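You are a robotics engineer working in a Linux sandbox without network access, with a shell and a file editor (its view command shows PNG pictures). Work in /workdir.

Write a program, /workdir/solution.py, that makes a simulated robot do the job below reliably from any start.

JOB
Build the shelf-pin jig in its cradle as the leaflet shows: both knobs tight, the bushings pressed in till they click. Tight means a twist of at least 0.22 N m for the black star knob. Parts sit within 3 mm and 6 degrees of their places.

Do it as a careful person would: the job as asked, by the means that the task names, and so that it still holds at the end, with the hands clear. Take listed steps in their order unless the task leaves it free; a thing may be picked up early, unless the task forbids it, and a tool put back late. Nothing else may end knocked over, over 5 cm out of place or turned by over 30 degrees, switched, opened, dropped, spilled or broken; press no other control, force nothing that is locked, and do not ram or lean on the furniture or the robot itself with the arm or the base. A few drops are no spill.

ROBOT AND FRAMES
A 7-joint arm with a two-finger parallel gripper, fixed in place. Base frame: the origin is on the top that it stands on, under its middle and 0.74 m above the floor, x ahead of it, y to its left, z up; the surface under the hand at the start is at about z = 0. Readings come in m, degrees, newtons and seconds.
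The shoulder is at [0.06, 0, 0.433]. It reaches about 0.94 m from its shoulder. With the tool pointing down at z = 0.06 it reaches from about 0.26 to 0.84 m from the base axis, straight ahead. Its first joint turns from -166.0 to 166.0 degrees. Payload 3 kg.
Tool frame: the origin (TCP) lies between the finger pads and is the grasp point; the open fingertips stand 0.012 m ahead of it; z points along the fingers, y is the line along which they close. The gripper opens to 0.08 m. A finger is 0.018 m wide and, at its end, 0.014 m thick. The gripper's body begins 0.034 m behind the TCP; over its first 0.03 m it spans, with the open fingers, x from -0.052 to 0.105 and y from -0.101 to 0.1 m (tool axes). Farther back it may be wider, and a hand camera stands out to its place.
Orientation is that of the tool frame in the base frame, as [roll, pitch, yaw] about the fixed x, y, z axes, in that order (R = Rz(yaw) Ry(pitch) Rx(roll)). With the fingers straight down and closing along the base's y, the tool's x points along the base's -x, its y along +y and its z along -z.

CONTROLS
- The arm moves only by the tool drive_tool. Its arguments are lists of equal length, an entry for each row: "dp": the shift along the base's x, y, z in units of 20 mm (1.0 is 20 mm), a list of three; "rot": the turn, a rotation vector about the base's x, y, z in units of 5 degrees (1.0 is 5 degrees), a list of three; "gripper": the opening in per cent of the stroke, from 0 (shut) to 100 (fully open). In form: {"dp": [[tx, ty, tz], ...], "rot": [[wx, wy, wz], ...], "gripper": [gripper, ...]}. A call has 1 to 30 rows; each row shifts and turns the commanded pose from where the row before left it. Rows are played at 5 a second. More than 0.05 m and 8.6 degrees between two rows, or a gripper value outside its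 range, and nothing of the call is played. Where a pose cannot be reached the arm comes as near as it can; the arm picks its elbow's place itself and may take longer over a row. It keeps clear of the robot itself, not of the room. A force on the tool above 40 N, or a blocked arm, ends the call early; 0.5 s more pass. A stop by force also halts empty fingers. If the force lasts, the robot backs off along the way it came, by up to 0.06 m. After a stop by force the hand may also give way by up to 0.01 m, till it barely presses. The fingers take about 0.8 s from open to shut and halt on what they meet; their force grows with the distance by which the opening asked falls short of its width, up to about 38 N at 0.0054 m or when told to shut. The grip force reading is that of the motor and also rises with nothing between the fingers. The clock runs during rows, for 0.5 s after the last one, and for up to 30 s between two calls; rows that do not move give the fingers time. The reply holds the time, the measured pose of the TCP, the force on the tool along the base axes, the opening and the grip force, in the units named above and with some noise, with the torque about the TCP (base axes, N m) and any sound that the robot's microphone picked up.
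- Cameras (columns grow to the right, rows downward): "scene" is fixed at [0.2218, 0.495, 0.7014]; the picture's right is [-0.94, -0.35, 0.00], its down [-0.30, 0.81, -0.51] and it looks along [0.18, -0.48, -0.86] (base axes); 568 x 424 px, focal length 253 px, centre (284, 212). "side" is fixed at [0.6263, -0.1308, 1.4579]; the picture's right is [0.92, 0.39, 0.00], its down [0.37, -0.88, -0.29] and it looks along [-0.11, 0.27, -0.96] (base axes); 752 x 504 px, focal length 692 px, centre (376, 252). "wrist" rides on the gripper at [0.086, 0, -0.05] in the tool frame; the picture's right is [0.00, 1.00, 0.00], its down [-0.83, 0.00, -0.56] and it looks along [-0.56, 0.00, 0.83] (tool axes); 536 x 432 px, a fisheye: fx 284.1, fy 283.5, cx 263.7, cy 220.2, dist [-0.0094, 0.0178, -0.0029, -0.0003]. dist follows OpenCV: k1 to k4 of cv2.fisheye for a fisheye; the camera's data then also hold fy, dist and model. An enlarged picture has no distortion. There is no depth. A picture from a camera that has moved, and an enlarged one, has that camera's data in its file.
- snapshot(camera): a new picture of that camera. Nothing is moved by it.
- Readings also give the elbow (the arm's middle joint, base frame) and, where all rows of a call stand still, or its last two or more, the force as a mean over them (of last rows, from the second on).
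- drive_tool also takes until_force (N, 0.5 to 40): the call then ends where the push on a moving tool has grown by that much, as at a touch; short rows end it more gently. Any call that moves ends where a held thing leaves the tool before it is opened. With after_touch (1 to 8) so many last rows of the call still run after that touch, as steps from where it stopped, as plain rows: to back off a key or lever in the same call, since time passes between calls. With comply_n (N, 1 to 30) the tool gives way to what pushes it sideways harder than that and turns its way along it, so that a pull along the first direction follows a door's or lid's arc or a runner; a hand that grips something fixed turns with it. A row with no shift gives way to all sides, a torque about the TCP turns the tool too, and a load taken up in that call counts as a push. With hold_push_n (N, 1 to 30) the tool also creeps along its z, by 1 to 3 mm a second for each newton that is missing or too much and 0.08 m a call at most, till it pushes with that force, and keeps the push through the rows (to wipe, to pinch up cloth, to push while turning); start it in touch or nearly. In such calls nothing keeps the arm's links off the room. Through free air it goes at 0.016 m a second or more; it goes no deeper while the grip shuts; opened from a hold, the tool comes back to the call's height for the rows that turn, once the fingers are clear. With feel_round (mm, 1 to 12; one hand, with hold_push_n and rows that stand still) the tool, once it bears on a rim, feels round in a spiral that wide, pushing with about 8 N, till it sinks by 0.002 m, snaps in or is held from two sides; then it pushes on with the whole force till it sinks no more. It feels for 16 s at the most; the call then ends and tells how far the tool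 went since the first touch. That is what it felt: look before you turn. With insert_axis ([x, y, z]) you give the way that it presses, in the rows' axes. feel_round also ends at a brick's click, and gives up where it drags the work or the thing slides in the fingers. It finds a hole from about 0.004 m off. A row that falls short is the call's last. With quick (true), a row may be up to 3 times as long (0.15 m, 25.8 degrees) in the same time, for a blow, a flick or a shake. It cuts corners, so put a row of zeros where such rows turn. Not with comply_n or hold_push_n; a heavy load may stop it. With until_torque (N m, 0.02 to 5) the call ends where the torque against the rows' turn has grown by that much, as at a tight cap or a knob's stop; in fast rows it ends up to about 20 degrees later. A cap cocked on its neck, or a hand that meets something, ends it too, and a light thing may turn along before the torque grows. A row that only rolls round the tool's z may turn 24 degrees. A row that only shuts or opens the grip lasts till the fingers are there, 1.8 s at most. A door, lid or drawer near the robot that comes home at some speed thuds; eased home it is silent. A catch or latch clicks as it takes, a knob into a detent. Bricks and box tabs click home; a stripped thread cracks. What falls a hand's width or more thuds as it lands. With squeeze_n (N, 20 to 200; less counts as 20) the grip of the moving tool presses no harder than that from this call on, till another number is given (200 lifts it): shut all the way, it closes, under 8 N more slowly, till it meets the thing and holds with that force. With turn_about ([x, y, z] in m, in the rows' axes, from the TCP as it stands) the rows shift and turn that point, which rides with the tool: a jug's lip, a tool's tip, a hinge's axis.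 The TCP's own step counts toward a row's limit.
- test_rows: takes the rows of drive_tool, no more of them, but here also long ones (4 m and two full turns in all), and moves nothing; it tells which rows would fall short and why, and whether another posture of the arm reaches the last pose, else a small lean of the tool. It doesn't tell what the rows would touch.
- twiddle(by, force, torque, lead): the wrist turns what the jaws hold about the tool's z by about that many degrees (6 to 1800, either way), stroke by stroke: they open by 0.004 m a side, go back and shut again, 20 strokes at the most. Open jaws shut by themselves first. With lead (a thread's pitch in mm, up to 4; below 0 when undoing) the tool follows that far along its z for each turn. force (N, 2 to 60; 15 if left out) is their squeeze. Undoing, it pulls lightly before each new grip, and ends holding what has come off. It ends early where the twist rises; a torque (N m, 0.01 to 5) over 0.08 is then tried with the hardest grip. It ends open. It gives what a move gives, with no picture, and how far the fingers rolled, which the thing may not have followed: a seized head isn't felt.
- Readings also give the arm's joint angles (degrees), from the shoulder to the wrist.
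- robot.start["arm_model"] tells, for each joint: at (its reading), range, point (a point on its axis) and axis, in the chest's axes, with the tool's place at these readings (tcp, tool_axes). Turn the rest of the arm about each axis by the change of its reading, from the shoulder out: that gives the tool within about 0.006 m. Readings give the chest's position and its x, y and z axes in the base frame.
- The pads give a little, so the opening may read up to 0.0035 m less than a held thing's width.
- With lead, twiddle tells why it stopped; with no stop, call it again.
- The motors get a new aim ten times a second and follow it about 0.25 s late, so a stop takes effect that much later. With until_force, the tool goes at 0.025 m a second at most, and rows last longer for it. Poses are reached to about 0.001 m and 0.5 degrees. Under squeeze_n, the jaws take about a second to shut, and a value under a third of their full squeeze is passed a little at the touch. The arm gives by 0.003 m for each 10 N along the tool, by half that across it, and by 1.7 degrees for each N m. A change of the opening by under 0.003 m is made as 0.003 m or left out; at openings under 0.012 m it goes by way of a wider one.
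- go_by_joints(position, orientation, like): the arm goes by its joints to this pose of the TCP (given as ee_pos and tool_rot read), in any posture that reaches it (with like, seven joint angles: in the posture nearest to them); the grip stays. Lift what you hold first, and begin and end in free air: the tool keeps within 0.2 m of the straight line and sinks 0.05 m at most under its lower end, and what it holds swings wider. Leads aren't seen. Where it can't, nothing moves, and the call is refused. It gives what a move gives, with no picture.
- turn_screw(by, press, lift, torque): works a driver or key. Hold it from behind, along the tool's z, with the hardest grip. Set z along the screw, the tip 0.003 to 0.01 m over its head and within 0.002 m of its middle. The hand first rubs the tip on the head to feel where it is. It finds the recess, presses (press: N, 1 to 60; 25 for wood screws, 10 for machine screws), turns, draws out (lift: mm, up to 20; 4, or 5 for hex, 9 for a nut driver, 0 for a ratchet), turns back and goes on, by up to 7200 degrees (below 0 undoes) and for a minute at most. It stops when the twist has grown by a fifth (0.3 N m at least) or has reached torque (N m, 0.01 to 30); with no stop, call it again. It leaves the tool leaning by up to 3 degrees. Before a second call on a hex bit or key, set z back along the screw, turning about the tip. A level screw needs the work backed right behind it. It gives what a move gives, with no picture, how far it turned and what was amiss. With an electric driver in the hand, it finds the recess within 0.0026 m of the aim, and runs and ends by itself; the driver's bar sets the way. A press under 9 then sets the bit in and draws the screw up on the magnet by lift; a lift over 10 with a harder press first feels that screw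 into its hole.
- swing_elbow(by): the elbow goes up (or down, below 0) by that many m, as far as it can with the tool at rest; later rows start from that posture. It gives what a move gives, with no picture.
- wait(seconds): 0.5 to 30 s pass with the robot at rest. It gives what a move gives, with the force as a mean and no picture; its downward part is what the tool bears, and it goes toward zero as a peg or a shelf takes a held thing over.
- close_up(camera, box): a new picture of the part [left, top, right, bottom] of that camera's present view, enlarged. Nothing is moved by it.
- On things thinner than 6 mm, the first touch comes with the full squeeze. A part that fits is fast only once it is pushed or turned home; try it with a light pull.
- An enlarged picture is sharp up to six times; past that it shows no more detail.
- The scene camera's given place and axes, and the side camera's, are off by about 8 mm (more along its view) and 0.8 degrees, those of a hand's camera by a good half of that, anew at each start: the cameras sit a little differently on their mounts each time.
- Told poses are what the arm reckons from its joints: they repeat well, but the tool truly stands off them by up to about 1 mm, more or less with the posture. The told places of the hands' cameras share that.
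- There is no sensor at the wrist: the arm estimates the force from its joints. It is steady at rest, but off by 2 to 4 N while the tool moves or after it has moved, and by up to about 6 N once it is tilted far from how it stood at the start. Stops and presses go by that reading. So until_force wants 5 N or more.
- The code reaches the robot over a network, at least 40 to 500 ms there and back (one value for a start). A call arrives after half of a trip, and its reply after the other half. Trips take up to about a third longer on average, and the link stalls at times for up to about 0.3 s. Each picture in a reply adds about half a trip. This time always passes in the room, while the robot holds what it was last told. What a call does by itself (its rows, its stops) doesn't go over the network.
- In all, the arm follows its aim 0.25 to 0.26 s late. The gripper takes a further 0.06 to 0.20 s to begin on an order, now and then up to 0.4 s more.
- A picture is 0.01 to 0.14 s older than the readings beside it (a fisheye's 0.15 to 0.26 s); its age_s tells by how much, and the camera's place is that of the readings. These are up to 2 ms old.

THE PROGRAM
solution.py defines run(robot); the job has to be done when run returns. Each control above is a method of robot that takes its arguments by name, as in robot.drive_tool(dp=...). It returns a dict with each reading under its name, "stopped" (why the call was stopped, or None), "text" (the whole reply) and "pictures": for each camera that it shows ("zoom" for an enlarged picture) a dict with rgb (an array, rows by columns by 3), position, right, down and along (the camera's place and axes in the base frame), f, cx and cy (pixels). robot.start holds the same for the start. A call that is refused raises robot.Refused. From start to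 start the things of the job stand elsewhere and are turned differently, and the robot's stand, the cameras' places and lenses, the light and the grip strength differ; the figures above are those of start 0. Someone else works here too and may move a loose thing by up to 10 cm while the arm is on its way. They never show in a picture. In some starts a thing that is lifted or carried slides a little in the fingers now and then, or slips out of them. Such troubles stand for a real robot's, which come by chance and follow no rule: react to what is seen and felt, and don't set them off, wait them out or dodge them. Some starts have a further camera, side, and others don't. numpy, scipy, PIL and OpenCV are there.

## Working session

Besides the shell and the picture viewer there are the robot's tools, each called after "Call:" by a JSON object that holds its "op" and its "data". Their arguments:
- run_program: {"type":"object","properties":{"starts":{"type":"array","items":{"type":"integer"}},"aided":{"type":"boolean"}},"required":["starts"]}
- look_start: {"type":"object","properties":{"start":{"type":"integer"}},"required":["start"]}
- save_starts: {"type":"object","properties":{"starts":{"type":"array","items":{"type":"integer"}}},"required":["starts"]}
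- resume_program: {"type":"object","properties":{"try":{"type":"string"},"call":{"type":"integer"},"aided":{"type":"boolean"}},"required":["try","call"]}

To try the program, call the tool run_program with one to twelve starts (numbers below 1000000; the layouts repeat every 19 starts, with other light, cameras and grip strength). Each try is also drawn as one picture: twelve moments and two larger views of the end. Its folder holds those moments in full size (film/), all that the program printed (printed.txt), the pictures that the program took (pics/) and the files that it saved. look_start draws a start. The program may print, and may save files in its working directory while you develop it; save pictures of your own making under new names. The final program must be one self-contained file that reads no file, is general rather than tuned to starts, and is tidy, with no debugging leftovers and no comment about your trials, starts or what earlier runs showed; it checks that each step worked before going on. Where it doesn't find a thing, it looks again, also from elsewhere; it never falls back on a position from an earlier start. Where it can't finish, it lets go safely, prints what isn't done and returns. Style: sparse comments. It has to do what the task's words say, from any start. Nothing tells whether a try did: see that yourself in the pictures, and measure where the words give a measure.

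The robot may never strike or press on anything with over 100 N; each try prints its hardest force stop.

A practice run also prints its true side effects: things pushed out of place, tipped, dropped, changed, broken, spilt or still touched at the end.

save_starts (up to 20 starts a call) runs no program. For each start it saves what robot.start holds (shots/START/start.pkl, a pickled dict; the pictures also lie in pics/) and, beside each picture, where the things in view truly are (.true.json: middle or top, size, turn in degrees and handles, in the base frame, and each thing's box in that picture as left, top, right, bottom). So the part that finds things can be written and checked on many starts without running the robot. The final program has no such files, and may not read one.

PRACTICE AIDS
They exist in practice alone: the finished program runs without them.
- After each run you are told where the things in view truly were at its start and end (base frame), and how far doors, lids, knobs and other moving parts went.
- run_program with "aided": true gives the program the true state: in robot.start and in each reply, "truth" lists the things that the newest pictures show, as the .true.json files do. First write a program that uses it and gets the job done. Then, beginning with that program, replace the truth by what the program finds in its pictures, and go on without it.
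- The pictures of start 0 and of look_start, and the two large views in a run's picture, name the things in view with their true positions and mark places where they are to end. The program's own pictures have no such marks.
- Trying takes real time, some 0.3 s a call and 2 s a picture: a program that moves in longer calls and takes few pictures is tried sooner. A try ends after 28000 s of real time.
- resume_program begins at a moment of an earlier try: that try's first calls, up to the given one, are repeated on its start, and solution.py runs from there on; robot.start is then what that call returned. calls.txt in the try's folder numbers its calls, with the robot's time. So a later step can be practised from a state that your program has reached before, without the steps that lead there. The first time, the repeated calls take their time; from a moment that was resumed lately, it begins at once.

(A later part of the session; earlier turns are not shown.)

```bash
cd /workdir; cat src/e_z_parts.py src/f_arm.py
```

```text
# ---------------------------------------------------------------- small parts in pictures

Blob = namedtuple("Blob", "point shapes points")
PATCH_CELL, PATCH_HALF, PATCH_SHIFT, DIRECTIONS = 1.2 * MM, 32, 12, 16


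def shadow(view, points, z):
    """Where the sight lines past the points meet a level plane, as a convex polygon (mm)."""
    camera = view.camera.p
    flat = camera + (points - camera) * ((z - camera[2]) / np.minimum(points[:, 2] - camera[2], -1e-3))[:, None]
    return cv2.convexHull(np.float32(flat[:, :2] / MM))[:, 0]


def blobs(scene, view, centre, half, known):
    """Red or grey patches on the table that no known thing accounts for."""
    cell, z = 1.5 * MM, 17 * MM
    steps = np.arange(-half, half, cell)
    points = np.stack(np.broadcast_arrays(centre[0] + steps, centre[1] + steps[:, None], z), -1)
    pixels = view.project(points)
    rgb = view.sample(pixels, max(0.6, 0.4 * np.median(norm(np.diff(pixels[len(steps) // 2], axis=0)))))
    kind = colours(rgb)
    free = np.uint8(scene.shows(view, points) & scene.on_table(points, 35 * MM))
    for mark in (thing.pose(mark) for thing in known for mark in thing.shape.marks):
        corners = (shadow(view, mark, z) * MM - points[0, 0, :2]) / cell
        cv2.fillConvexPoly(free, np.int32(np.rint(np.clip(corners, -9999, 9999))), 0)
    free = cv2.erode(free, disc(2)) > 0
    found = []
    for colour in ("red", "grey"):
        mask = ndimage.binary_fill_holes(cv2.morphologyEx(np.uint8(kind[colour] > 0.5), cv2.MORPH_CLOSE, disc(1)) & free)
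        depth = ndimage.distance_transform_edt(mask)
        labels, _ = ndimage.label(mask)
        while depth.max() * cell > 2.9 * MM and len(found) < 30:
            peak = np.unravel_index(depth.argmax(), depth.shape)
            patch, reach = labels == labels[peak], depth[peak] * cell
            own = patch & (norm(points - points[peak]) < max(18 * MM, 1.9 * reach))
            if patch.sum() * cell ** 2 > 5000 * MM ** 2:
                depth[patch] = 0
                continue
            depth[own] = 0
            ring = cv2.dilate(np.uint8(own), disc(6)) > cv2.dilate(np.uint8(own), disc(3))
            if own.sum() * cell ** 2 > 60 * MM ** 2 and np.mean(kind[colour][ring] > 0.12) < 0.42:
                light = np.median(rgb[own].mean(1)) / TABLE_RGB.mean()
                shapes = ([PIN] if colour == "red" else [WASHER, BUSHING] if light > 1.8
                          else [KNOB, BUSHING] if light < 0.85 or reach > 12.5 * MM else [BUSHING, KNOB, WASHER])
                found.append(Blob(points[own].mean(0), shapes, points[own]))
    return found


@functools.cache
def aspects(shape):
    """The shape's edges from all sides: its axes to the line of sight, and cells in a patch."""
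    tints = np.unique(shape.edges(np.ones(3)).tint, axis=0)
    found = []
    for tilt, spin in itertools.product(range(0, 181, 10), shape.spins):
        axes = about(0, tilt) @ about(2, spin)
        edges = shape.visible(-0.2 * axes[2])
        point, along, out = (column @ axes.T for column in edges[:3])
        point = point * (0.2 / (0.2 + point[:, 2:])) / PATCH_CELL
        normal = np.cross(along, UP)
        normal = normal * np.sign(np.sum(normal * out, 1))[:, None]
        keep = np.unique(np.rint(point[:, :2]), axis=0, return_index=True)[1]
        tint = norm(edges.tint[keep, None] - tints).argmin(1)
        rolls = np.arange(0, 360, 10)
        x, y, _ = np.moveaxis(np.rint(about(2, rolls) @ point[keep].T).astype(int) + PATCH_HALF - PATCH_SHIFT, 1, 0)
        way = np.rint((bearing(normal[keep].T) + rolls[:, None]) * DIRECTIONS / 360).astype(int) % DIRECTIONS
        found.append((about(2, rolls) @ axes, (tint, way, y, x)))
    return tints, found


def likely_poses(shape, view, point, count):
    """The poses near the point whose edges best match the view."""
    frame = Pose(swing(UP, unit(point - view.camera.p)), point)
    steps = np.arange(-2 * PATCH_HALF, 2 * PATCH_HALF + 1) * PATCH_CELL / 2
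    pixels = view.project(frame(np.stack(np.broadcast_arrays(steps, steps[:, None], 0.0), -1)))
    patch = view.sample(pixels, max(0.6, 0.6 * norm(pixels[0, 1] - pixels[0, 0])))
    slope = np.stack(np.gradient(patch, axis=(1, 0)), -1) / (patch.mean(2) + 40)[..., None, None]
    ways = heading(np.arange(DIRECTIONS) * 360 / DIRECTIONS)[:, :2]
    tints, views = aspects(shape)
    responses = []
    for tint in tints:
        own = np.einsum("yxcd,c->yxd", slope, tint)[:, :, None] if tint.any() else slope
        fall = -np.einsum("yxcd,wd->wyxc", own, ways)
        strength = np.maximum(fall[..., 0], 0) if tint.any() else norm(fall)
        strength = strength / (strength + 0.04) * (strength / (norm(norm(own)) + 1e-9)) ** 4
        responses.append(ndimage.maximum_filter(strength, (1, 3, 3))[:, ::2, ::2])
    windows = np.lib.stride_tricks.sliding_window_view(np.uint8(255 * np.array(responses)), (2 * PATCH_SHIFT + 1,) * 2, (2, 3))
    ranked = []
    for rolled, cells in views:
        for axes, score in zip(rolled, windows[cells].sum(1, dtype=np.uint16)):
            y, x = np.array(np.unravel_index(score.argmax(), score.shape)) - PATCH_SHIFT
            ranked.append((score.max() / (len(cells[0]) + 25), frame @ Pose(axes, np.array([x, y, 0]) * PATCH_CELL)))
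    chosen = []
    for _, pose in sorted(ranked, key=lambda entry: -entry[0]):
        if all(angle(pose.axis, other.axis) > 25 for other in chosen):
            chosen.append(pose)
        if len(chosen) == count:
            break
    return chosen


def recognise(scene, blob, views):
    """Which part the first view's blob is, and how it lies."""
    camera, best = views[0].camera.p, (None, Fit(None, 0.0))
    for shape in blob.shapes:
        fits = []
        for pose in likely_poses(shape, views[0], blob.point, 6):
            rise = (pose.p - camera) / (pose.p - camera)[2] * MM
            pose = pose.moved(rise * 60)
            while scene.room(placed(shape.balls, pose)) > 0.5 * MM:
                pose = pose.moved(-rise)
            rough = best_of(fit(shape, pose.moved(rise * height), views, [4, 2], [5, 5, 4, 5, 5, 5], view_slack=0.4 * MM)
                            for height in (0, 8, -8) if height >= 0 or pose.p[2] > 20 * MM)
            found = fit(shape, rough.pose, views, [2, 1.5, 1], [3, 3, 3, 10, 10, 10], view_slack=0.4 * MM)
            hull = shadow(views[0], found.pose(shape.points), blob.point[2])
            share = np.mean([cv2.pointPolygonTest(hull, p[:2] / MM, True) > -1.5 for p in blob.points])
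            sunk = -scene.room(placed(shape.balls, found.pose)) / MM
            fits.append(Fit(found.pose, found.score * min(1.0, share / 0.9) * (1 - 0.4 * ramp(sunk, 2.5, 6))))
        if best_of(fits).score > best[1].score:
            best = shape, best_of(fits)
        if best[1].score > 0.58:
            break
    return best


# ---------------------------------------------------------------- moving

class Arm:
    """The robot's controls, and ways for it that keep clear of the scene."""

    def __init__(self, robot, scene):
        self.robot, self.scene = robot, scene
        self.load, self.clicks = None, 0
        self.read(robot.start)
        self.opening = self.width
        self.eye = Eye(robot.snapshot(camera="wrist")["pictures"]["wrist"], self.pose)

    def read(self, reply):
        axes = Rotation.from_euler("xyz", reply["tool_rot"], degrees=True).as_matrix()
        self.pose = Pose(axes, np.array(reply["ee_pos"], float))
        self.joints = np.array(reply["joint angles"], float)
        self.width, self.stopped = reply["gripper_width"], reply.get("stopped")
        self.clicks += any(sound in line for line in reply.get("text", "").splitlines()
                           for sound in ("snap", "click") if line.startswith("heard"))
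        if self.load and self.width < self.load.shape.width / 4:
            lost, self.load = self.carried()[0], None
            self.scene.add(lost.shape, level(*lost.pose.p[:2], 15 * MM, lost.pose.yaw), [lost.shape] * 9)
            raise Trouble(f"the {lost.shape.name} slipped out of the fingers")

    def rows(self, start, goal, speed=0.2, rest=0):
        shift, twist = goal.p - start.p, np.degrees(turn_of(goal.R @ start.R.T))
        count = int(np.clip(np.ceil(max(5 * norm(shift) / speed, norm(twist) / 7)), 1, 30 - rest))
        return dict(dp=[(shift / 0.02 / count).tolist()] * count + [[0, 0, 0]] * rest,
                    rot=[(twist / 5 / count).tolist()] * count + [[0, 0, 0]] * rest,
                    gripper=[min(100.0, float(100 * self.opening / STROKE))] * (count + rest))

    def move(self, goal, speed=0.12, rest=1, **options):
        """Goes straight to the goal; tells whether nothing stopped it."""
        self.read(self.robot.drive_tool(**self.rows(self.pose, goal, speed, rest), **options))
        return not self.stopped

    def stay(self, rows=1, **options):
        self.move(self.pose, rest=rows - 1, **options)

    def can_move(self, goal):
        return "fall short" not in self.robot.test_rows(**self.rows(self.pose, goal))["text"]

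    def grip(self, opening):
        self.opening = min(opening, STROKE)
        self.stay()

    def twiddle(self, **options):
        """Screws on what lies between the fingers; tells whether the twist asked for was reached."""
        self.read(self.robot.twiddle(**options))
        self.opening = self.width
        return "torque asked" in (self.stopped or "")

    def snapshot(self):
        picture = self.robot.snapshot(camera="wrist")["pictures"]["wrist"]
        return View(picture, self.eye, self.eye.note(picture, self.pose), self.width)

    def preview(self, tool):
        return View(self.eye.lens, self.eye, tool @ self.eye.told_mount, self.width)

    def close_up(self, points, margin):
        """An enlarged picture of the points and the margin round them."""
        lens = self.preview(self.pose)
        pixels = lens.project(np.reshape(points, (-1, 1, 3)) + margin * np.r_[lens.camera.R.T, -lens.camera.R.T])
        low, high = pixels.min((0, 1)), pixels.max((0, 1))
        size = np.array([lens.width, lens.height])
        half = np.clip((high - low) / 2, 30, size / 2)
        middle = np.clip((low + high) / 2, half, size - half)
        box = [int(v) for v in np.r_[middle - half, middle + half]]
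        picture = self.robot.close_up(camera="wrist", box=box)["pictures"]["zoom"]
        return View(picture, self.eye, self.eye.note(picture, self.pose), self.width)

    def body(self):
        """The hand and what it holds, in the tool's frame."""
        return np.r_[hand(self.width), self.load.balls] if self.load else hand(self.width)

    def carried(self):
        return [Thing(self.load.shape, self.pose @ self.load.pose)] if self.load else []

    def least_gap(self, body, way, ignore=()):
        """The clearance along straight legs through the given poses."""
        poses = [between(a, b, share) for a, b in zip(way, way[1:])
                 for share in np.linspace(0, 1, int(norm(b.p - a.p) / 0.012) + 2)]
        return min(self.scene.clearance(placed(body, pose), ignore, 10 * MM) for pose in poses)

    def withdraw(self):
        """Goes from among the things into free air."""
        body, start = self.body(), self.pose
        if self.scene.room(placed(body, start)) > 22 * MM:
            return
        ways = [(k + height * 10, [start, start.moved(back * 0.04), start.moved(back * 0.04).lifted(height)])
                for k, back in enumerate((UP, -start.axis) if self.load else (-start.axis, UP))
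                for height in (0.03, 0.07, 0.12)]
        for rise, reach, way in itertools.product((0.03, 0.015), (0.04, 0.08, 0.13), heading(np.arange(0, 360, 45))):
            aside = start.lifted(rise).moved(way * reach)
            ways.append((3 + 10 * reach - 30 * rise, [start, start.lifted(rise), aside, aside.lifted(0.12)]))

        def surcharge(way):
            if self.posture(way[-1]) is None:
                return None
            gap = self.least_gap(body, [between(*way[:2], 0.3), *way[1:]])
            return max(0, 6 - gap / MM) + max(0, 38 - self.scene.room(placed(body, way[-1])) / MM) / 5

        way = next(cheapest(ways, surcharge), ways[0][1])
        for before, pose in zip(way, way[1:]):
            if not self.move(pose, 0.06 if before is start else 0.12, rest=0):
                raise Trouble("the hand is caught")

    def links_room(self, joints):
        links = forward(joints)[1]
        return min(self.scene.room(links[:3], [self.scene.stand]), self.scene.room(links[3:]),
                   links[:, 0].min() + 0.22)

    def posture(self, tool, near=None, pull=0.003):
        """The easiest joint angles that reach the pose with the links clear, or None."""
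        options = postures(tool)
        cost = strain(options) + pull * norm(options - (self.joints if near is None else near))
        for joints in options[np.argsort(cost)][:60:3]:
            if self.links_room(joints) > 5 * MM:
                return joints
        return None

    def route(self, goal):
        """Joint angles to pass through on a clear way to the goal's, or None."""
        body = self.body()

        def room(joints):
            return min(self.scene.room(placed(body, forward(joints)[0])), self.links_room(joints) + 15 * MM)

        def clear(a, b):
            need = min(25 * MM, 0.7 * room(a), 0.7 * room(b)) - 0.5 * MM
            steps = np.linspace(a, b, int(abs(b - a).sum() / 7) + 3)[1:-1]
            return all(room(joints) >= need for joints in (*steps[2::4], *steps))

        if clear(self.joints, goal):
            return [goal]
        for height in (0.2, 0.3, 0.42, 0.55):
            vias = [self.overhead(joints, height) for joints in (self.joints, goal)]
            vias = [via for via in vias if via is not None and room(via) > 30 * MM]
            for way in (vias[:1], vias[1:], vias):
                if way and all(map(clear, [self.joints, *way], [*way, goal])):
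                    return [*way, goal]
        return None

    def overhead(self, joints, height):
        tool = forward(joints)[0]
        out = (tool.p - SHOULDER) * [1, 1, 0]
        place = SHOULDER * [1, 1, 0] + unit(out) * np.clip(norm(out), 0.2 + height / 2, 0.62) + UP * height
        return self.posture(Pose(swing(tool.axis, -UP) @ tool.R, place), joints, 0.1)

    def travel(self, tool, joints=None):
        """Goes to the pose through free air; tells whether it could."""
        self.withdraw()
        joints = self.posture(tool) if joints is None else joints
        way = None if joints is None else self.route(joints)
        for stop in way or ():
            legs = int(abs(stop - self.joints)[:6].max() / 55) + 1
            for like in np.linspace(self.joints, stop, legs + 1)[1:]:
                pose = tool if np.allclose(like, joints) else forward(like)[0]
                angles = Rotation.from_matrix(pose.R).as_euler("xyz", degrees=True)
                before = self.pose
                try:
                    self.read(self.robot.go_by_joints(position=pose.p.tolist(), orientation=angles.tolist(),
                                                      like=like.tolist()))
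                except self.robot.Refused:
                    return False
                if self.stopped:
                    self.stay(4)
                    self.back_off(before)
        return bool(way)

    def back_off(self, before):
        """After a bump: goes back a little and keeps out of that place."""
        bump = self.pose
        self.move(between(bump, before, min(1.0, 0.08 / (norm(before.p - bump.p) + 1e-6))), 0.05)
        self.scene.add(Board("bump", 60, 60, 100), level(*(bump.p + unit(bump.p - before.p) * 0.1)))
        raise Trouble("the arm met something on its way")

    def look_at(self, point, distance, yaws=range(0, 360, 30), slants=(0, 15, 30, 45), ignore=()):
        """Brings the camera to that distance from the point, with a free sight of it."""
        mount, body, options = self.eye.mount, self.body(), []
        sight = mount.R @ unit([0, -0.1, 1])
        for yaw, slant in itertools.product(yaws, slants):
            axes = tool_axes(yaw, angle(sight, UP) - slant)
            tool = Pose(axes, point - axes @ (mount.p + sight * distance))
            joints = self.posture(tool) if self.scene.room(placed(body, tool)) > 25 * MM else None
            if joints is not None:
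                cost = strain(joints) + abs(joints - self.joints).max() / 60 + abs(slant - slants[0]) / 8
                options.append((cost, tool, joints))
        around = point + 25 * MM * heading(np.arange(0, 360, 90))
        ignore = [*ignore, *(thing for thing in self.scene.things if thing.shape.bounds[1, 2] < 45 * MM)]
        for _, tool, joints in sorted(options, key=lambda option: option[0]):
            if not self.scene.hides(tool(mount.p), around, ignore).any() and self.travel(tool, joints):
                self.stay()
                return True
        return False
```

```bash
cd /workdir; cat src/g_survey.py src/h_handling.py
```

```text
# ---------------------------------------------------------------- looking

class Lookout:
    """Finds the things and keeps the scene up to date."""
    HIGH = 0.42

    def __init__(self, arm):
        self.arm, self.scene = arm, arm.scene
        self.cradle = None

    def survey(self):
        views = self.look_round()
        self.find_table(views)
        views += self.calibrate()
        views += self.cover(self.spots(0.13), views)
        self.map_things(views)

    def map_things(self, views):
        leaflet = self.scene.all(LEAFLET)[0]
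        leaflet.pose = fit(LEAFLET, leaflet.pose, nearest(views, leaflet.pose.p), [14, 6, 3], [15, 15, 0, 0, 0, 3]).pose
        self.find_table(views)
        chart = Chart(self.scene, views, self.cradle.pose.p, 15 * MM)
        chart.blank(self.cradle)
        for shape in (BUSHING_HOLDER, KNOB_HOLDER, FENCE, PLATE, REST):
            found = chart.find(shape)
            LOG(shape.name, found)
            if found.score > (0.25 if shape is REST else 0.4):
                chart.blank(self.scene.add(shape, found.pose))
        for view in views:
            self.notice(view)
        LOG("noticed", self.scene.strays())

    def find_table(self, views):
        frame, top = Chart(self.scene, views, self.cradle.pose.p, 0, 0.95).table(self.cradle.pose)
        self.scene.forget(self.scene.walls)
        self.scene.walls = self.scene.add(Walls(top), frame)
        LOG("table", frame.yaw, (top - frame.local(self.cradle.pose.p))[:, :2].T.ravel())

    def look_round(self):
        """Turns the camera round from high up, till the leaflet and the cradle are seen."""
        arm, views = self.arm, []
        arm.opening = STROKE
        arm.move(arm.pose.lifted(self.HIGH - arm.pose.p[2]))
        for place in (arm.pose.p, *(0.45 * heading(np.array([0, 50, -50])) + UP * self.HIGH)):
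            for yaw in bearing(place - SHOULDER) + np.array([-85, 5, 95, 185]):
                if arm.travel(Pose(tool_axes(yaw), place)):
                    arm.stay()
                    views.append(arm.snapshot())
            arm.eye.gain = table_gain(views)
            found = Chart(self.scene, views, place, 0).find(LEAFLET)
            LOG("leaflet", found)
            if found.score > 0.55:
                leaflet = self.scene.add(LEAFLET, found.pose)
                found = Chart(self.scene, views, place, 12 * MM, 0.6).find(CRADLE)
                LOG("cradle", found)
                if found.score > 0.5:
                    self.cradle = self.scene.add(CRADLE, found.pose)
                    return views
                self.scene.forget(leaflet)
        raise Trouble("the cradle and its leaflet were not found")

    def calibrate(self):
        """Views of the cradle from all sides give its place and the camera's error."""
        arm, cradle, wide, close = self.arm, self.cradle, [], []
        for yaw, x in zip(bearing(cradle.pose.p - SHOULDER) + np.array([185, 95, 5, -85]), (0.08, -0.08) * 2):
            if any(arm.look_at(cradle.pose([x, 0, 0]), distance, [yaw], (32, 20, 8, -5)) for distance in (0.27, 0.38)):
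                wide.append(arm.snapshot())
                close.append(arm.close_up(cradle.pose(CRADLE.points), 5 * MM))
        for reaches in ([10, 5, 3], [2, 1.5, 1]):
            found = fit(CRADLE, cradle.pose, close, reaches, [20, 20, 0.4, 0, 0, 3], [8, 8, 8, 1, 1, 1], 0.3 * MM)
            cradle.pose = found.pose
            LOG("calibration", found, len(close), arm.eye.error[:3] / MM, np.degrees(arm.eye.error[3:]))
        if len(close) < 3 or found.score < 0.5:
            raise Trouble("the hand camera could not be checked against the cradle")
        return wide

    def spots(self, margin):
        """A grid of places on the table that are open to view."""
        x, y = np.meshgrid(np.arange(-0.4, 1.1, 0.04), np.arange(-1.1, 1.1, 0.04))
        spots = np.c_[x.ravel(), y.ravel(), np.full(x.size, 15 * MM)]
        spots = spots[self.scene.on_table(spots, margin) & (norm(spots) < 1) & ~in_box(spots + UP * 0.07, STAND)]
        return spots[~in_box(self.scene.all(LEAFLET)[0].pose.local(spots), LEAFLET.bounds, 10 * MM)]

    def cover(self, spots, views=()):
        """Yields views of the spots that the given views leave unseen."""
        views = list(views)
        while True:
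            for view in views:
                sight = view.camera.p - spots
                spots = spots[~(self.scene.shows(view, spots) & (norm(sight) < 0.53) & (angle(sight, UP) < 48))]
            crowd = norm(spots[:, None] - spots) < 0.2
            if crowd.sum(1).max(initial=0) < 3:
                return
            group = spots[crowd[(np.minimum(crowd.sum(1), 20) - 30 * norm(spots - self.arm.pose.p)).argmax()]]
            middle = group[norm(group - group.mean(0)).argmin()]
            spots = spots[norm(spots - middle) > 0.06]
            views = [self.arm.snapshot()] if self.arm.look_at(middle, 0.37) else []
            yield from views

    def notice(self, view):
        """Notes the small parts that the view shows, and drops those no longer there."""
        scene, camera = self.scene, view.camera.p

        def plain(point, ignore=()):
            around = point + 16 * MM * heading(np.arange(0, 360, 90))
            return (norm(camera - point) < 0.56 and angle(camera - point, UP) < 52 and scene.shows(view, around).all()
                    and not scene.hides(camera, point[None] + UP * 4 * MM, ignore)[0])

        strays = scene.strays()
        known = [thing for thing in scene.things if thing not in strays] + self.arm.carried()
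        seen = blobs(scene, view, camera, min(0.45, 1.6 * camera[2]), known)
        for thing in strays:
            if (not self.arm.load and plain(thing.pose.p + UP * 5 * MM, strays)
                    and all(norm((blob.points - thing.pose.p)[:, :2]).min() > 11 * MM for blob in seen)):
                LOG("gone", thing)
                scene.forget(thing)
        for blob in seen:
            match = min(scene.strays(), key=lambda thing: norm((thing.pose.p - blob.point)[:2]), default=None)
            if match and norm((match.pose.p - blob.point)[:2]) < match.shape.width / 2 + 13 * MM:
                if match.guesses:
                    match.guesses.append(blob.shapes[0])
            elif norm(camera - blob.point) < 0.6 and angle(camera - blob.point, UP) < 57:
                scene.add(blob.shapes[0], level(*blob.point[:2], 15 * MM), blob.shapes[:1])

    def viewpoints(self, point, distance, count=2):
        """Yields a wide view from each of a few sides of the point."""
        yaws = np.arange(0, 360, 30)
        for _ in range(count):
            if not any(self.arm.look_at(point, distance * further, yaws, (30, 18, 42, 5, 52)) for further in (1, 1.5, 2)):
                return
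            yield self.arm.snapshot()
            yaws = yaws[angle(heading(yaws), -self.arm.pose.R[:, 0] * [1, 1, 0]) > 70]

    def inspect(self, point):
        """Finds out exactly which small parts lie round the point, and how."""
        scene, views, point = self.scene, [], np.r_[point[:2], max(point[2], 15 * MM)]
        for wide in self.viewpoints(point, 0.2):
            self.notice(wide)
            views.append(self.arm.close_up(point, 75 * MM))
        for thing in scene.strays():
            if norm((thing.pose.p - point)[:2]) < 55 * MM:
                scene.forget(thing)
        for order in itertools.permutations(views) if views else ():
            tried = []
            while True:
                fresh = [blob for blob in blobs(scene, order[0], point, 0.09, scene.things)
                         if norm((blob.point - point)[:2]) < 62 * MM and all(norm(blob.point - p) > 6 * MM for p in tried)]
                if not fresh:
                    break
                tried.append(fresh[0].point)
                shape, found = recognise(scene, fresh[0], order)
                LOG("  recognised", shape, found, fresh[0].shapes)
                if found.score > 0.42:
                    flipped = shape is WASHER and found.pose.tilt > 90
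                    scene.add(shape, found.pose @ Pose(about(0, 180 * flipped), np.zeros(3)))

    def locate(self, shape):
        """The fence or the plate, wherever it has got to, and close views of it."""
        scene = self.scene
        for attempt in range(4):
            if not scene.all(shape):
                self.search(shape)
            thing, wide, close = scene.all(shape)[0], [], []
            for view in self.viewpoints(thing.pose.p, 0.3):
                wide.append(view)
                close.append(self.arm.close_up(thing.pose(shape.points), 20 * MM))
            starts = [thing.pose.lifted(rise * MM) @ Pose(about(2, yaw) @ about(0, roll), np.zeros(3))
                      for rise in (0, 10) for roll in (0, 14, -14) for yaw in (0, 180)]
            rough = [fit(shape, start, close, [14, 7, 4, 2], [20, 20, 10, 8, 4, 4], view_slack=0.5 * MM) for start in starts]
            found = fit(shape, best_of(rough).pose, close, [2, 1.5, 1], [3, 3, 3, 5, 2, 2], view_slack=0.3 * MM)
            LOG("located", shape, found)
            if found.score > 0.5:
                thing.pose, thing.guesses = found.pose, ()
                for view in wide:
                    self.notice(view)
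                return thing, close
            scene.forget(thing)
            self.pick_out(shape, wide, thing.pose.p)
        raise Trouble(f"the {shape.name} was not found")

    def pick_out(self, shape, views, centre):
        """Looks for the fence or the plate in wide views."""
        if views:
            chart = Chart(self.scene, views, centre, 15 * MM, 0.4)
            for thing in self.scene.things:
                if isinstance(thing.shape, (Cradle, Board, Rest)):
                    chart.blank(thing)
            found = chart.find(shape)
            LOG("picked out", shape, found)
            if found.score > 0.42:
                self.scene.add(shape, found.pose)

    def candidates(self, shape):
        return [thing for thing in self.scene.things if thing.chance(shape) and not thing.fitted]

    def search(self, shape):
        """Goes over the table till something turns up that may be such a part."""
        for view in self.cover(self.spots(0.02)):
            if isinstance(shape, Turned):
                self.notice(view)
            else:
                self.pick_out(shape, [view], view.camera.p)
            if self.candidates(shape):
                return
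        raise Trouble(f"no {shape.name} was found")


# ---------------------------------------------------------------- taking and putting

def upright_pitch(axis):
    """The tool's pitch at which an axis, given in the tool's frame, stands upright."""
    return np.degrees(np.arctan2(axis[0], -axis[2]))


def ready(load):
    """Whether a part is held so that it can be built in."""
    axis = load.pose.axis
    if load.shape is PIN:
        return abs(axis[1]) < 0.1 and -38 < upright_pitch(axis) < 66
    return angle(axis, -UP) < (10 if isinstance(load.shape, Turned) else 4)


def squared(shape, held):
    """A part's pose in the tool's frame once the pads have closed on it."""
    side = held.axis if isinstance(shape, Turned) else held.R[:, 1]
    axes = swing(side, side * ([0, 1, 0] if abs(side[1]) > 0.7 else [1, 0, 1])) @ held.R
    return Pose(axes, held(UP * shape.grip_height) * [1, 0, 1] - axes[:, 2] * shape.grip_height)


def round_grasps(thing):
    """Ways (cost, tool pose) to take a small part; those that let it be set upright come first."""
    shape, pose = thing.shape, thing.pose
    point = pose(UP * shape.grip_height)
    first = bearing(pose.axis) if 10 < pose.tilt < 170 else pose.yaw
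    for yaw, pitch in itertools.product(first + np.arange(0, 360, 9), (0, 12, -12, 22, -22, -28, 32, 40, 47)):
        axes = tool_axes(yaw, pitch)
        held = axes.T @ pose.R
        needed = upright_pitch(held[:, 2])
        reached = np.clip(needed, -30, 64 if shape is PIN else 48)
        cost = (abs(needed - reached) / 3 + (abs(pitch) + abs(reached)) / 25 + abs(held[1, 2]) * 25
                + 3 * (not ready(Thing(shape, Pose(held, point)))))
        if shape is KNOB:
            cost += 0.5 * abs(np.sin(np.radians(5 * bearing(held[1]))))
        for rise, aside in itertools.product((0, 1.5, 3, 5, 7), (0, 3, -3)):
            tool = Pose(axes, point - axes @ [aside * MM, 0, shape.grip_depth] + UP * rise * MM)
            if in_box(tool.local(point), box_mm(-6.5, 6.5, -1, 1, -5, 11.1)):
                yield cost + rise / 4 + abs(aside) / 3, tool


def bar_grasps(thing):
    """Ways (cost, tool pose) to take the fence or the plate across its width."""
    shape, pose = thing.shape, thing.pose
    for yaw, along, pitch, lean, rise in itertools.product(
            (0, 180), (0, 12, -12, 25, -25, 40, -40), (0, 12, -12, 25, -25, 38), (0, 8, -8, 15, -15, 21, -21),
            (0, 2, -3, -6)):
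        axes = pose.R @ tool_axes(yaw, pitch, lean)
        point = pose([along * MM, 0, shape.grip_height + rise * MM])
        loss = rise + shape.width / MM / 2 * np.tan(np.radians(abs(lean)))
        cost = abs(along) / 12 + abs(pitch) / 8 + abs(lean) / 3 + 3 * bool(pitch or lean) + abs(loss) / 2
        if loss < 6:
            yield cost, Pose(axes, point - axes[:, 2] * shape.grip_depth)


class Handler:
    """Takes parts, puts them down, and brings them over their places."""

    def __init__(self, arm, lookout):
        self.arm, self.lookout, self.scene = arm, lookout, arm.scene

    def approach(self, options, body, ignore=(), height=0.065):
        """Goes to hover over the best of the options (cost, tool pose), and returns that pose."""
        arm, scene = self.arm, self.scene

        def hover(tool):
            return tool.moved((UP if arm.load else -tool.axis) * height)

        def surcharge(tool):
            balls = placed(body, tool)
            if scene.clearance(balls, ignore, 2 * MM) < 0.8 * MM or np.min(balls[:, 2] - balls[:, 3]) < 0.8 * MM:
                return None
            joints = arm.posture(tool)
            if joints is None or arm.posture(hover(tool), joints, 1) is None:
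                return None
            gap = arm.least_gap(body, [hover(tool), tool], ignore) / MM
            return None if gap < 0.8 else 6 / gap + strain(joints) / 2 + abs(joints - arm.joints).max() / 200

        for tool in itertools.islice(cheapest(options, surcharge), 12):
            if arm.travel(hover(tool), arm.posture(hover(tool), arm.posture(tool), 1)) and arm.can_move(tool):
                return tool
        raise Trouble("there is no room for the hand")

    def reach_round(self, thing):
        """Brings the open fingers round the part."""
        arm, shape = self.arm, thing.shape
        small = isinstance(shape, Turned)
        arm.withdraw()
        arm.grip(shape.width + (12 if small and thing.pose.tilt < 10 else 16) * MM)
        tool = self.approach((round_grasps if small else bar_grasps)(thing), hand(arm.opening, shape.width), [thing])
        LOG("grasp", thing, "tool", tool, arm.joints)
        arm.stay()
        view = arm.close_up(thing.pose.p, 35 * MM) if small else arm.snapshot()
        found = fit(shape, thing.pose, [view], [4, 2, 1], [3, 3, 0.3, 0, 0, 1])
        LOG("last look", found)
        if found.score < 0.36:
            self.lookout.notice(arm.snapshot())
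            raise Trouble(f"the {shape.name} is not where it was")
        tool = found.pose @ thing.pose.inverse() @ tool
        thing.pose = found.pose
        arm.move(tool, 0.025, until_force=7)
        if norm(arm.pose.p - tool.p) > 3 * MM:
            raise Trouble(f"the fingers did not get round the {shape.name}")

    def take(self, thing):
        arm, shape = self.arm, thing.shape
        self.reach_round(thing)
        opening = arm.opening
        held = arm.pose.inverse() @ thing.pose
        arm.grip(0)
        LOG("gripped", arm.width / MM, held)
        if not 0.7 * shape.width < arm.width < shape.width + 6 * MM:
            arm.grip(opening)
            raise Trouble(f"the fingers missed the {shape.name}")
        self.scene.forget(thing)
        arm.load = Thing(shape, squared(shape, held))
        arm.withdraw()
        self.check_hold()

    def check_hold(self):
        """Sees how the part lies in the fingers now."""
        arm, shape = self.arm, self.arm.load.shape
        arm.stay()
        small = isinstance(shape, Turned)
        view = arm.close_up(arm.pose(UP * 8 * MM), 28 * MM) if small else arm.snapshot()
        view.told = arm.eye.told_mount
        starts = [Pose(about(1, pitch), UP * slide * MM) @ arm.load.pose
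                  for pitch in ((0, 12, -12, 25, -25) if small else (0, 4, -4)) for slide in (0, 4)]
        rough = best_of(fit(shape, start, [view], [4, 2, 1], [2, 1, 2, small, 4, 8 * small], view_slack=0)
                        for start in starts)
        found = fit(shape, rough.pose, [view], [1, 0.7, 0.5], [1, 1, 1, small / 4, 4, 4 * small], view_slack=0)
        LOG("in hand", found, found.pose.axis, arm.width / MM)
        if found.score > 0.3:
            arm.load.pose = found.pose

    def release(self, by=10 * MM):
        """Opens the fingers; the part is part of the scene again."""
        arm = self.arm
        thing = self.scene.add(arm.load.shape, arm.pose @ arm.load.pose)
        arm.load = None
        arm.grip(arm.width + by)
        return thing

    def stance(self):
        """The tool's pose over the origin that sets the held part down most nearly upright."""
        load, body, options = self.arm.load, hand(self.arm.width, self.arm.width + 12 * MM), []
        for pitch, lean in itertools.product(range(-40, 56), range(-21, 22, 3)):
            tool = Pose(tool_axes(0, pitch, lean), np.zeros(3))
            part_low, hand_low = (np.min(balls[:, :3] @ tool.R[2] - balls[:, 3]) for balls in (load.balls, body))
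            fall = max(0, part_low - hand_low + 1.5 * MM)
            cost = (tool @ load.pose).tilt / 3 + fall / MM / 2 + abs(pitch) / 60 + abs(lean) / 10
            options.append((cost, tool.lifted(fall - part_low)))
        return min(options, key=lambda option: option[0])[1]

    def park(self):
        """Sets the held part down on a free, handy piece of the table."""
        arm, scene, stance = self.arm, self.scene, self.stance()
        body = np.r_[hand(arm.width, arm.width + 12 * MM), placed(arm.load.balls, Pose(np.eye(3), stance.R[2] * MM))]
        options = []
        for spot in self.lookout.spots(0.1) * [1, 1, 0]:
            if 0.33 < norm(spot) < 0.72:
                free = scene.clearance(np.array([[*spot[:2], 0.01, 0], [*spot[:2], 0.15, 0.08]]), most=0.13)
                cost = 8 * abs(norm(spot) - 0.52) + 2 * norm(spot - arm.pose.p) - 50 * free
                for yaw in range(0, 360, 30) if free > 0.04 else ():
                    tool = level(*spot, yaw) @ stance
                    part = placed(arm.load.balls, tool)
                    if scene.on_table(part[:, :3], 0.04).all():
                        options.append((cost - 200 * scene.clearance(part), tool))
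        tool = self.approach(options, body, height=0.09)
        LOG("park", tool, tool @ arm.load.pose)
        arm.stay()
        self.lookout.notice(arm.snapshot())
        if scene.clearance(placed(body, tool)) < 3 * MM:
            raise Trouble("the place for setting down is taken")
        arm.move(tool.lifted(0.04), rest=0)
        arm.move(tool.lifted(-1 * MM), 0.015, until_force=6)
        thing = self.release(12 * MM)
        arm.withdraw()
        return thing

    def choose(self, shape):
        """A part of that shape, freshly looked at."""
        if not isinstance(shape, Turned):
            return self.lookout.locate(shape)[0]

        def promise(thing):
            return -4 * thing.chance(shape) + (thing.pose.tilt > 10) + norm(thing.pose.p - self.arm.pose.p)

        for _ in range(12):
            if not self.lookout.candidates(shape):
                self.lookout.search(shape)
            point = min(self.lookout.candidates(shape), key=promise).pose.p
            self.lookout.inspect(point)
            near = [thing for thing in self.lookout.candidates(shape)
                    if not thing.guesses and norm(thing.pose.p - point) < 0.06]
            if near:
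                return min(near, key=promise)
        raise Trouble(f"no {shape.name} was found")

    def fetch(self, shape):
        """Ends holding such a part, ready to be built in."""
        for _ in range(6):
            if self.arm.load and not (self.arm.load.shape is shape and ready(self.arm.load)):
                self.park()
            if not self.arm.load:
                self.take(self.choose(shape))
            if ready(self.arm.load):
                return
        raise Trouble(f"the {shape.name} could not be set upright")
```

```bash
cd /workdir; cat src/i_job.py; cat dev/log.py dev/main.py; cat dev/sum.sh dev/lg.sh
```

```text
# ---------------------------------------------------------------- the job

FENCE_SEAT = (0, 18.85, 25)
PLATE_SEAT = (0, -18, 19)
WASHER_HEIGHT, KNOB_HEIGHT, BUSHING_HEIGHT, PIN_HEIGHT = 28, 42, 7, 11
THREAD_PITCH, KNOB_TORQUE, PRESS_FORCE = 1.25, 0.33, 33


class Job:
    def __init__(self, robot):
        self.scene = Scene()
        self.arm = Arm(robot, self.scene)
        self.lookout = Lookout(self.arm)
        self.handler = Handler(self.arm, self.lookout)

    def steps(self):
        step = functools.partial
        steps = [("finding the parts", self.lookout.survey), ("fence", self.set_fence), ("guide plate", self.set_plate)]
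        steps += [(f"washer {k}", step(self.set_washer, x)) for k, x in enumerate(FENCE.studs, 1)]
        steps += [(f"knob {k}", step(self.set_knob, x)) for k, x in enumerate(FENCE.studs, 1)]
        for k, hole in enumerate(PLATE.bushing_holes, 1):
            steps += [(f"bushing {k}", step(self.set_bushing, hole)), (f"pressing bushing {k}", self.press_bushing)]
        return steps + [("index pin", self.set_pin)]

    def attempt(self, step, times=7):
        for _ in range(times):
            try:
                step()
                return True
            except (Trouble, self.arm.robot.Refused) as trouble:
                LOG("TROUBLE", trouble)
                print(f"Trouble: {trouble}.")
        return False

    def build(self):
        steps = self.steps()
        while steps and self.attempt(steps[0][1]):
            LOG("DONE", steps[0][0])
            steps.pop(0)
        self.attempt(self.stand_clear, 3)
        print("Not done: " + ", ".join(name for name, _ in steps) + "." if steps else "The jig is built.")

    def stand_clear(self):
        arm = self.arm
        if arm.load:
            self.handler.park()
        arm.withdraw()
        joints = arm.overhead(arm.joints, 0.3)
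        if joints is not None:
            arm.travel(forward(joints)[0], joints)

    def seat_on(self, base, x, y, z):
        return self.scene.all(base)[0].pose @ level(x * MM, y * MM, z * MM)

    def clear_cradle(self):
        """Takes away the small parts that the fence and the plate would meet or cover."""
        cradle, scene = self.lookout.cradle.pose, self.scene

        def in_the_way():
            return [thing for thing in scene.strays()
                    if in_box(cradle.local(thing.balls[:, :3]), box_mm(-146, 146, -38, 38, 0, 99)).any()]

        for _ in range(8):
            if not in_the_way():
                return
            if self.arm.load:
                self.handler.park()
            self.lookout.inspect(in_the_way()[0].pose.p)
            for thing in [thing for thing in in_the_way() if not thing.guesses][:1]:
                self.handler.take(thing)
                self.handler.park()
        raise Trouble("the cradle could not be cleared")

    def bring(self, seat, yaws, height):
        """Brings the held part over its seat; returns the seat, turned as the part will go in."""
        arm = self.arm
        options = [(0, seat @ level(0, 0, 9 * MM, yaw) @ arm.load.pose.inverse()) for yaw in yaws]
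        tool = self.handler.approach(options, hand(arm.width, arm.width + 8 * MM), height=height)
        LOG("bring", tool, arm.joints)
        return Pose((tool @ arm.load.pose).R, seat.p)

    def aim(self, pose, speed, **options):
        """Moves the held part to the pose."""
        self.arm.move(pose @ self.arm.load.pose.inverse(), speed, **options)
        LOG("  aim", (self.arm.carried()[0].pose.p - pose.p) / MM)

    def check_ready(self):
        self.handler.check_hold()
        if not ready(self.arm.load):
            raise Trouble(f"the {self.arm.load.shape.name} has turned in the fingers")

    def lower(self, seat, entry):
        """Lets the held part down; where it lands on a rim, entry above its seat, it feels its way in."""
        arm, end = self.arm, seat.lifted(-1 * MM)
        fingers = placed(hand(arm.width, arm.width + 8 * MM), arm.load.pose.inverse())

        def stuck():
            return arm.carried()[0].pose.p[2] > max(seat.p[2] + entry - 4 * MM, end.p[2] + 2 * MM)

        while self.scene.clearance(placed(fingers, end)) < 2 * MM and end.p[2] < seat.p[2] + 8.5 * MM:
            end = end.lifted(0.5 * MM)
        self.aim(seat.lifted(entry + 4 * MM), 0.03)
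        self.aim(end, 0.01, until_force=7)
        for spiral in (3, 5):
            if stuck():
                arm.stay(2, hold_push_n=8, feel_round=spiral, insert_axis=[0, 0, -1])
                LOG("  felt", (arm.carried()[0].pose.p - seat.p) / MM)
        if stuck():
            raise Trouble(f"the {arm.load.shape.name} did not go in")

    def set_bar(self, shape, seat, yaws, entry):
        self.handler.fetch(shape)
        turned = self.bring(seat, yaws, 0.1)
        self.aim(turned.lifted(entry + 25 * MM), 0.08)
        self.check_ready()
        self.lower(turned, entry)
        self.handler.release(14 * MM)
        thing, views = self.lookout.locate(shape)
        off = turned.inverse() @ thing.pose
        LOG("seated", off)
        if norm(off.p) > 3.5 * MM or off.tilt > 3 or min(angle(off.R[:, 0], heading(yaw)) for yaw in yaws) > 1.5:
            raise Trouble(f"the {shape.name} does not sit right")
        thing.pose = fit(shape, seat, views, [3, 1.5, 1], [2, 2, 0, 0, 0, 1], view_slack=0.3 * MM).pose
        LOG("  level", seat.inverse() @ thing.pose)
        thing.fitted = True

    def set_fence(self):
        self.clear_cradle()
        self.set_bar(FENCE, self.seat_on(CRADLE, *FENCE_SEAT), (0, 180), 11 * MM)

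    def set_plate(self):
        self.clear_cradle()
        self.set_bar(PLATE, self.seat_on(FENCE, *PLATE_SEAT), (0,), 27 * MM)

    def line_up(self, shape, base, seat, entry):
        """Holds such a part just over its seat on the base; returns the seat as seen from there."""
        arm, base = self.arm, self.scene.all(base)[0]
        self.handler.fetch(shape)
        seat = self.bring(seat, range(0, 360, 15), 0.065)
        mouth = seat.p + UP * (entry + shape.bounds[0, 2])
        arm.stay()
        views = [arm.close_up(mouth, 25 * MM)]
        self.aim(seat.lifted(entry + 16 * MM), 0.08, rest=2)
        views.append(arm.close_up(mouth, 25 * MM))
        self.check_ready()
        others = [thing for thing in self.scene.things if thing.fitted and thing is not base] + arm.carried()
        found = fit(base.shape, base.pose, views, [3, 1.5, 0.7], [2, 2, 0.3, 0, 0, 0], view_slack=0, behind=others)
        LOG("target", (found.pose.p - base.pose.p) / MM, found.score)
        return seat.moved(found.pose.p - base.pose.p)

    def part_at(self, shape, seat, above=0.0):
        """The loose part of that shape that is known to stand in the seat, or up to so far above it."""
        for thing in self.scene.strays():
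            off = thing.pose.p - seat.p
            if (thing.shape is shape and not thing.guesses and thing.pose.tilt < 8 and norm(off[:2]) < 4 * MM
                    and off[2] < above + 3 * MM):
                return thing
        return None

    def confirm(self, thing, seat):
        """Looks whether the part that was let go sits in its seat."""
        arm, shape = self.arm, thing.shape
        arm.withdraw()
        arm.stay()
        view = arm.close_up(seat.p, 32 * MM)
        found = best_of(fit(shape, seat @ level(0, 0, 0, spin), [view], [3, 1.5, 1], [0.3, 0.3, 3, 0.5, 0.5, 6])
                        for spin in shape.spins)
        LOG("confirm", (found.pose.p - seat.p) / MM, found.pose.tilt, found.score)
        thing.pose = found.pose
        if found.score < 0.45 or not self.part_at(shape, seat):
            self.lookout.inspect(seat.p)
        thing = self.part_at(shape, seat)
        if not thing:
            raise Trouble(f"the {shape.name} does not sit right")
        thing.fitted = True

    def set_small(self, shape, base, place, entry):
        seat = self.line_up(shape, base, self.seat_on(base, *place), entry)
        self.arm.clicks = 0
        self.lower(seat, entry)
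        self.confirm(self.handler.release(8 * MM), seat)

    def set_washer(self, x):
        self.set_small(WASHER, FENCE, (x, 0, WASHER_HEIGHT), 15 * MM)

    def set_bushing(self, hole):
        self.set_small(BUSHING, PLATE, (*hole, BUSHING_HEIGHT), 10 * MM)

    def set_pin(self):
        self.set_small(PIN, PLATE, (*PLATE.pin_hole, PIN_HEIGHT), 13 * MM)

    def set_knob(self, x):
        arm, seat, thread = self.arm, self.seat_on(FENCE, x, 0, KNOB_HEIGHT), 9 * MM
        knob = self.part_at(KNOB, seat, thread)
        if knob:
            self.handler.reach_round(knob)
        else:
            seat = self.line_up(KNOB, FENCE, seat, thread)
            self.aim(seat.lifted(thread + 4 * MM), 0.03)
            self.aim(seat, 0.008, until_force=6)
            knob, arm.load = self.scene.add(KNOB, arm.carried()[0].pose), None
        tight = 0
        for _ in range(7):
            if tight < 2:
                tight += arm.twiddle(by=120 if tight else 1000, force=20, torque=KNOB_TORQUE, lead=THREAD_PITCH)
        knob.pose = seat
        self.confirm(knob, seat)
        if not tight:
            self.scene.all(KNOB)[-1].fitted = False
            raise Trouble("the knob did not get tight")

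    def press_bushing(self):
        """Presses the newest bushing home with the shut fingertips."""
        arm, bushing = self.arm, [thing for thing in self.scene.all(BUSHING) if thing.fitted][-1]
        touch = bushing.pose.p + UP * (BUSHING.bounds[1, 2] + FINGER[:, 2].max())
        arm.withdraw()
        arm.grip(0)
        yaws = bearing(-arm.pose.R[:, 0]) + np.arange(0, 360, 15)
        tool = self.handler.approach([(0, Pose(tool_axes(yaw), touch)) for yaw in yaws], hand(0), [bushing], 0.05)
        arm.move(tool.lifted(6 * MM), 0.06)
        arm.move(tool.lifted(-16 * MM), 0.005, until_force=PRESS_FORCE)
        sunk = tool.p[2] - arm.pose.p[2]
        arm.withdraw()
        LOG("pressed", sunk / MM, arm.clicks)
        if not arm.clicks:
            raise Trouble("the bushing did not click")


def run(robot):
    Job(robot).build()
import pickle as _pk, time as _tm, traceback as _tb
np.set_printoptions(suppress=True, precision=2, linewidth=220)
_S = dict(n=0, arm=None, tag='', truth=None, t0=_tm.time(), clock=0, calls=0)
def _fmt(a):
    if isinstance(a, Fit): return f"{_fmt(a.pose)} score {a.score:.2f}"
    if isinstance(a, Pose): return f"{np.round(a.p*1000,2)} yaw {a.yaw:.2f} tilt {a.tilt:.1f}" + (f"@{bearing(a.axis):.0f}" if 2 < a.tilt < 178 else "")
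    if isinstance(a, Thing): return f"{a.shape.name} {_fmt(a.pose)}"
    if isinstance(a, Shape): return a.name
    if isinstance(a, (float, np.floating)): return f"{a:.4g}"
    if isinstance(a, (list, tuple)): return '[' + '; '.join(map(_fmt, a)) + ']'
    return str(a)
def LOG(*a):
    with open('log.txt', 'a') as f: f.write(f"[c{_S['calls']} {_S['clock']:.0f}s v{_S['n']}] " + ' '.join(map(_fmt, a)) + '\n')
_STD = ('clock','ee_pos','tool_rot','force','wrist_torque','gripper_width','finger_force','joint angles','elbow','chest position','chest axes',"joints allow a turn about the tool's z of",'mean force')
class Spy:
    def __init__(s, r):
        s.r = r; s.start = r.start; s.Refused = r.Refused; _S['truth'] = r.start.get('truth')
    def __getattr__(s, name):
        def call(**k):
            _S['calls'] += 1
            try: r = getattr(s.r, name)(**k)
            except s.r.Refused as e:
                LOG('REFUSED', name, str(e)[:200], np.round(k.get('like', 0)), np.round(k.get('position', 0), 3)); raise
            _S['clock'] = r.get('clock', _S['clock'])
            if r.get('truth') is not None: _S['truth'] = r['truth']
            if 'ee_pos' in r:
                extra = [l[:260] for l in r['text'].split('\n') if l.split(':')[0] not in _STD and l.strip() and not l.startswith(('truth', 'stop'))]
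                opts = {a: b for a, b in k.items() if a not in ('dp', 'rot', 'gripper', 'position', 'orientation', 'like')}
                line = ' '.join(map(_fmt, (name, opts or '', np.array(r['ee_pos']) * 1000, 'F', np.array(r['force']), 'w', r['gripper_width'] * 1000, (r["stopped"] or "")[:200].replace("the force on the tool changed by as much as was asked", "asked"), extra or '')))
                with open('moves.txt', 'a') as f: f.write(f"[c{_S['calls']} {_S['clock']:.0f}s] {line} rot {r['tool_rot']} T {r['wrist_torque']} q {r['joint angles']}\n")
                if extra or r['stopped']: LOG('  ', line)
            elif name == 'test_rows' and 'fall short' in r['text']: LOG('   test_rows', r['text'][:250])
            return r
        return call
_vi = View.__init__
def _view_init(s, picture, eye, told, opening):
    _vi(s, picture, eye, told, opening)
    if picture is not eye.lens and _S.get('save', True):
        d = dict(picture); d['rgb'] = cv2.imencode('.png', picture['rgb'])[1]
        d.update(told=tuple(told), opening=opening, error=eye.error, gain=eye.gain, mount=tuple(eye.told_mount), tag=_S['tag'], truth=_S['truth'], clock=_S['clock'])
        arm = _S['arm']
        if arm: d.update(calls=_S['calls'], top=arm.scene.walls and arm.scene.walls.shape.top, asked=arm.opening, scene=[(t.shape.name, tuple(t.pose), dict({k: v for k, v in vars(t).items() if isinstance(v, (bool, int, float))}, guesses=[g.name for g in t.guesses])) for t in arm.scene.things], load=arm.load and (arm.load.shape.name, tuple(arm.load.pose)))
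        _pk.dump(d, open(f"v{_S['n']:03d}.pkl", 'wb')); s.n = _S['n']; _S['n'] += 1
View.__init__ = _view_init
_ai = Arm.__init__
def _arm_init(s, *a):
    _ai(s, *a); _S['arm'] = s
Arm.__init__ = _arm_init
_run = run
print = lambda *a, _p=print: _p(*a) if not str(a[0]).startswith("Trouble") else None
def run(robot):
    try: _run(Spy(robot))
    except Exception: LOG(_tb.format_exc()); print('EXC')
#!/bin/bash
# sum.sh runprefix : short summary of each try
for d in /workdir/runs/$1*; do echo "== $(basename $d) $(grep -c DONE $d/log.txt) done"; grep -h "TROUBLE\|Error\|REFUSED\|felt\|passed its limit\|blocked\|thud\|crack" $d/log.txt | cut -c1-${2:-150} | uniq -f3 | head -${3:-12}; done
#!/bin/bash
# lg.sh run from to [width] [file]
awk -v a=$2 -v b=$3 '{n=substr($1,3)+0} n>=a && n<=b' /workdir/runs/$1/${5:-log}.txt | grep -v "gone\|noticed" | sed 's/; the commanded pose[^[]*//; s/stopped in row/row/; s/drive_tool //; s/  */ /g' | cut -c1-${4:-170}
```

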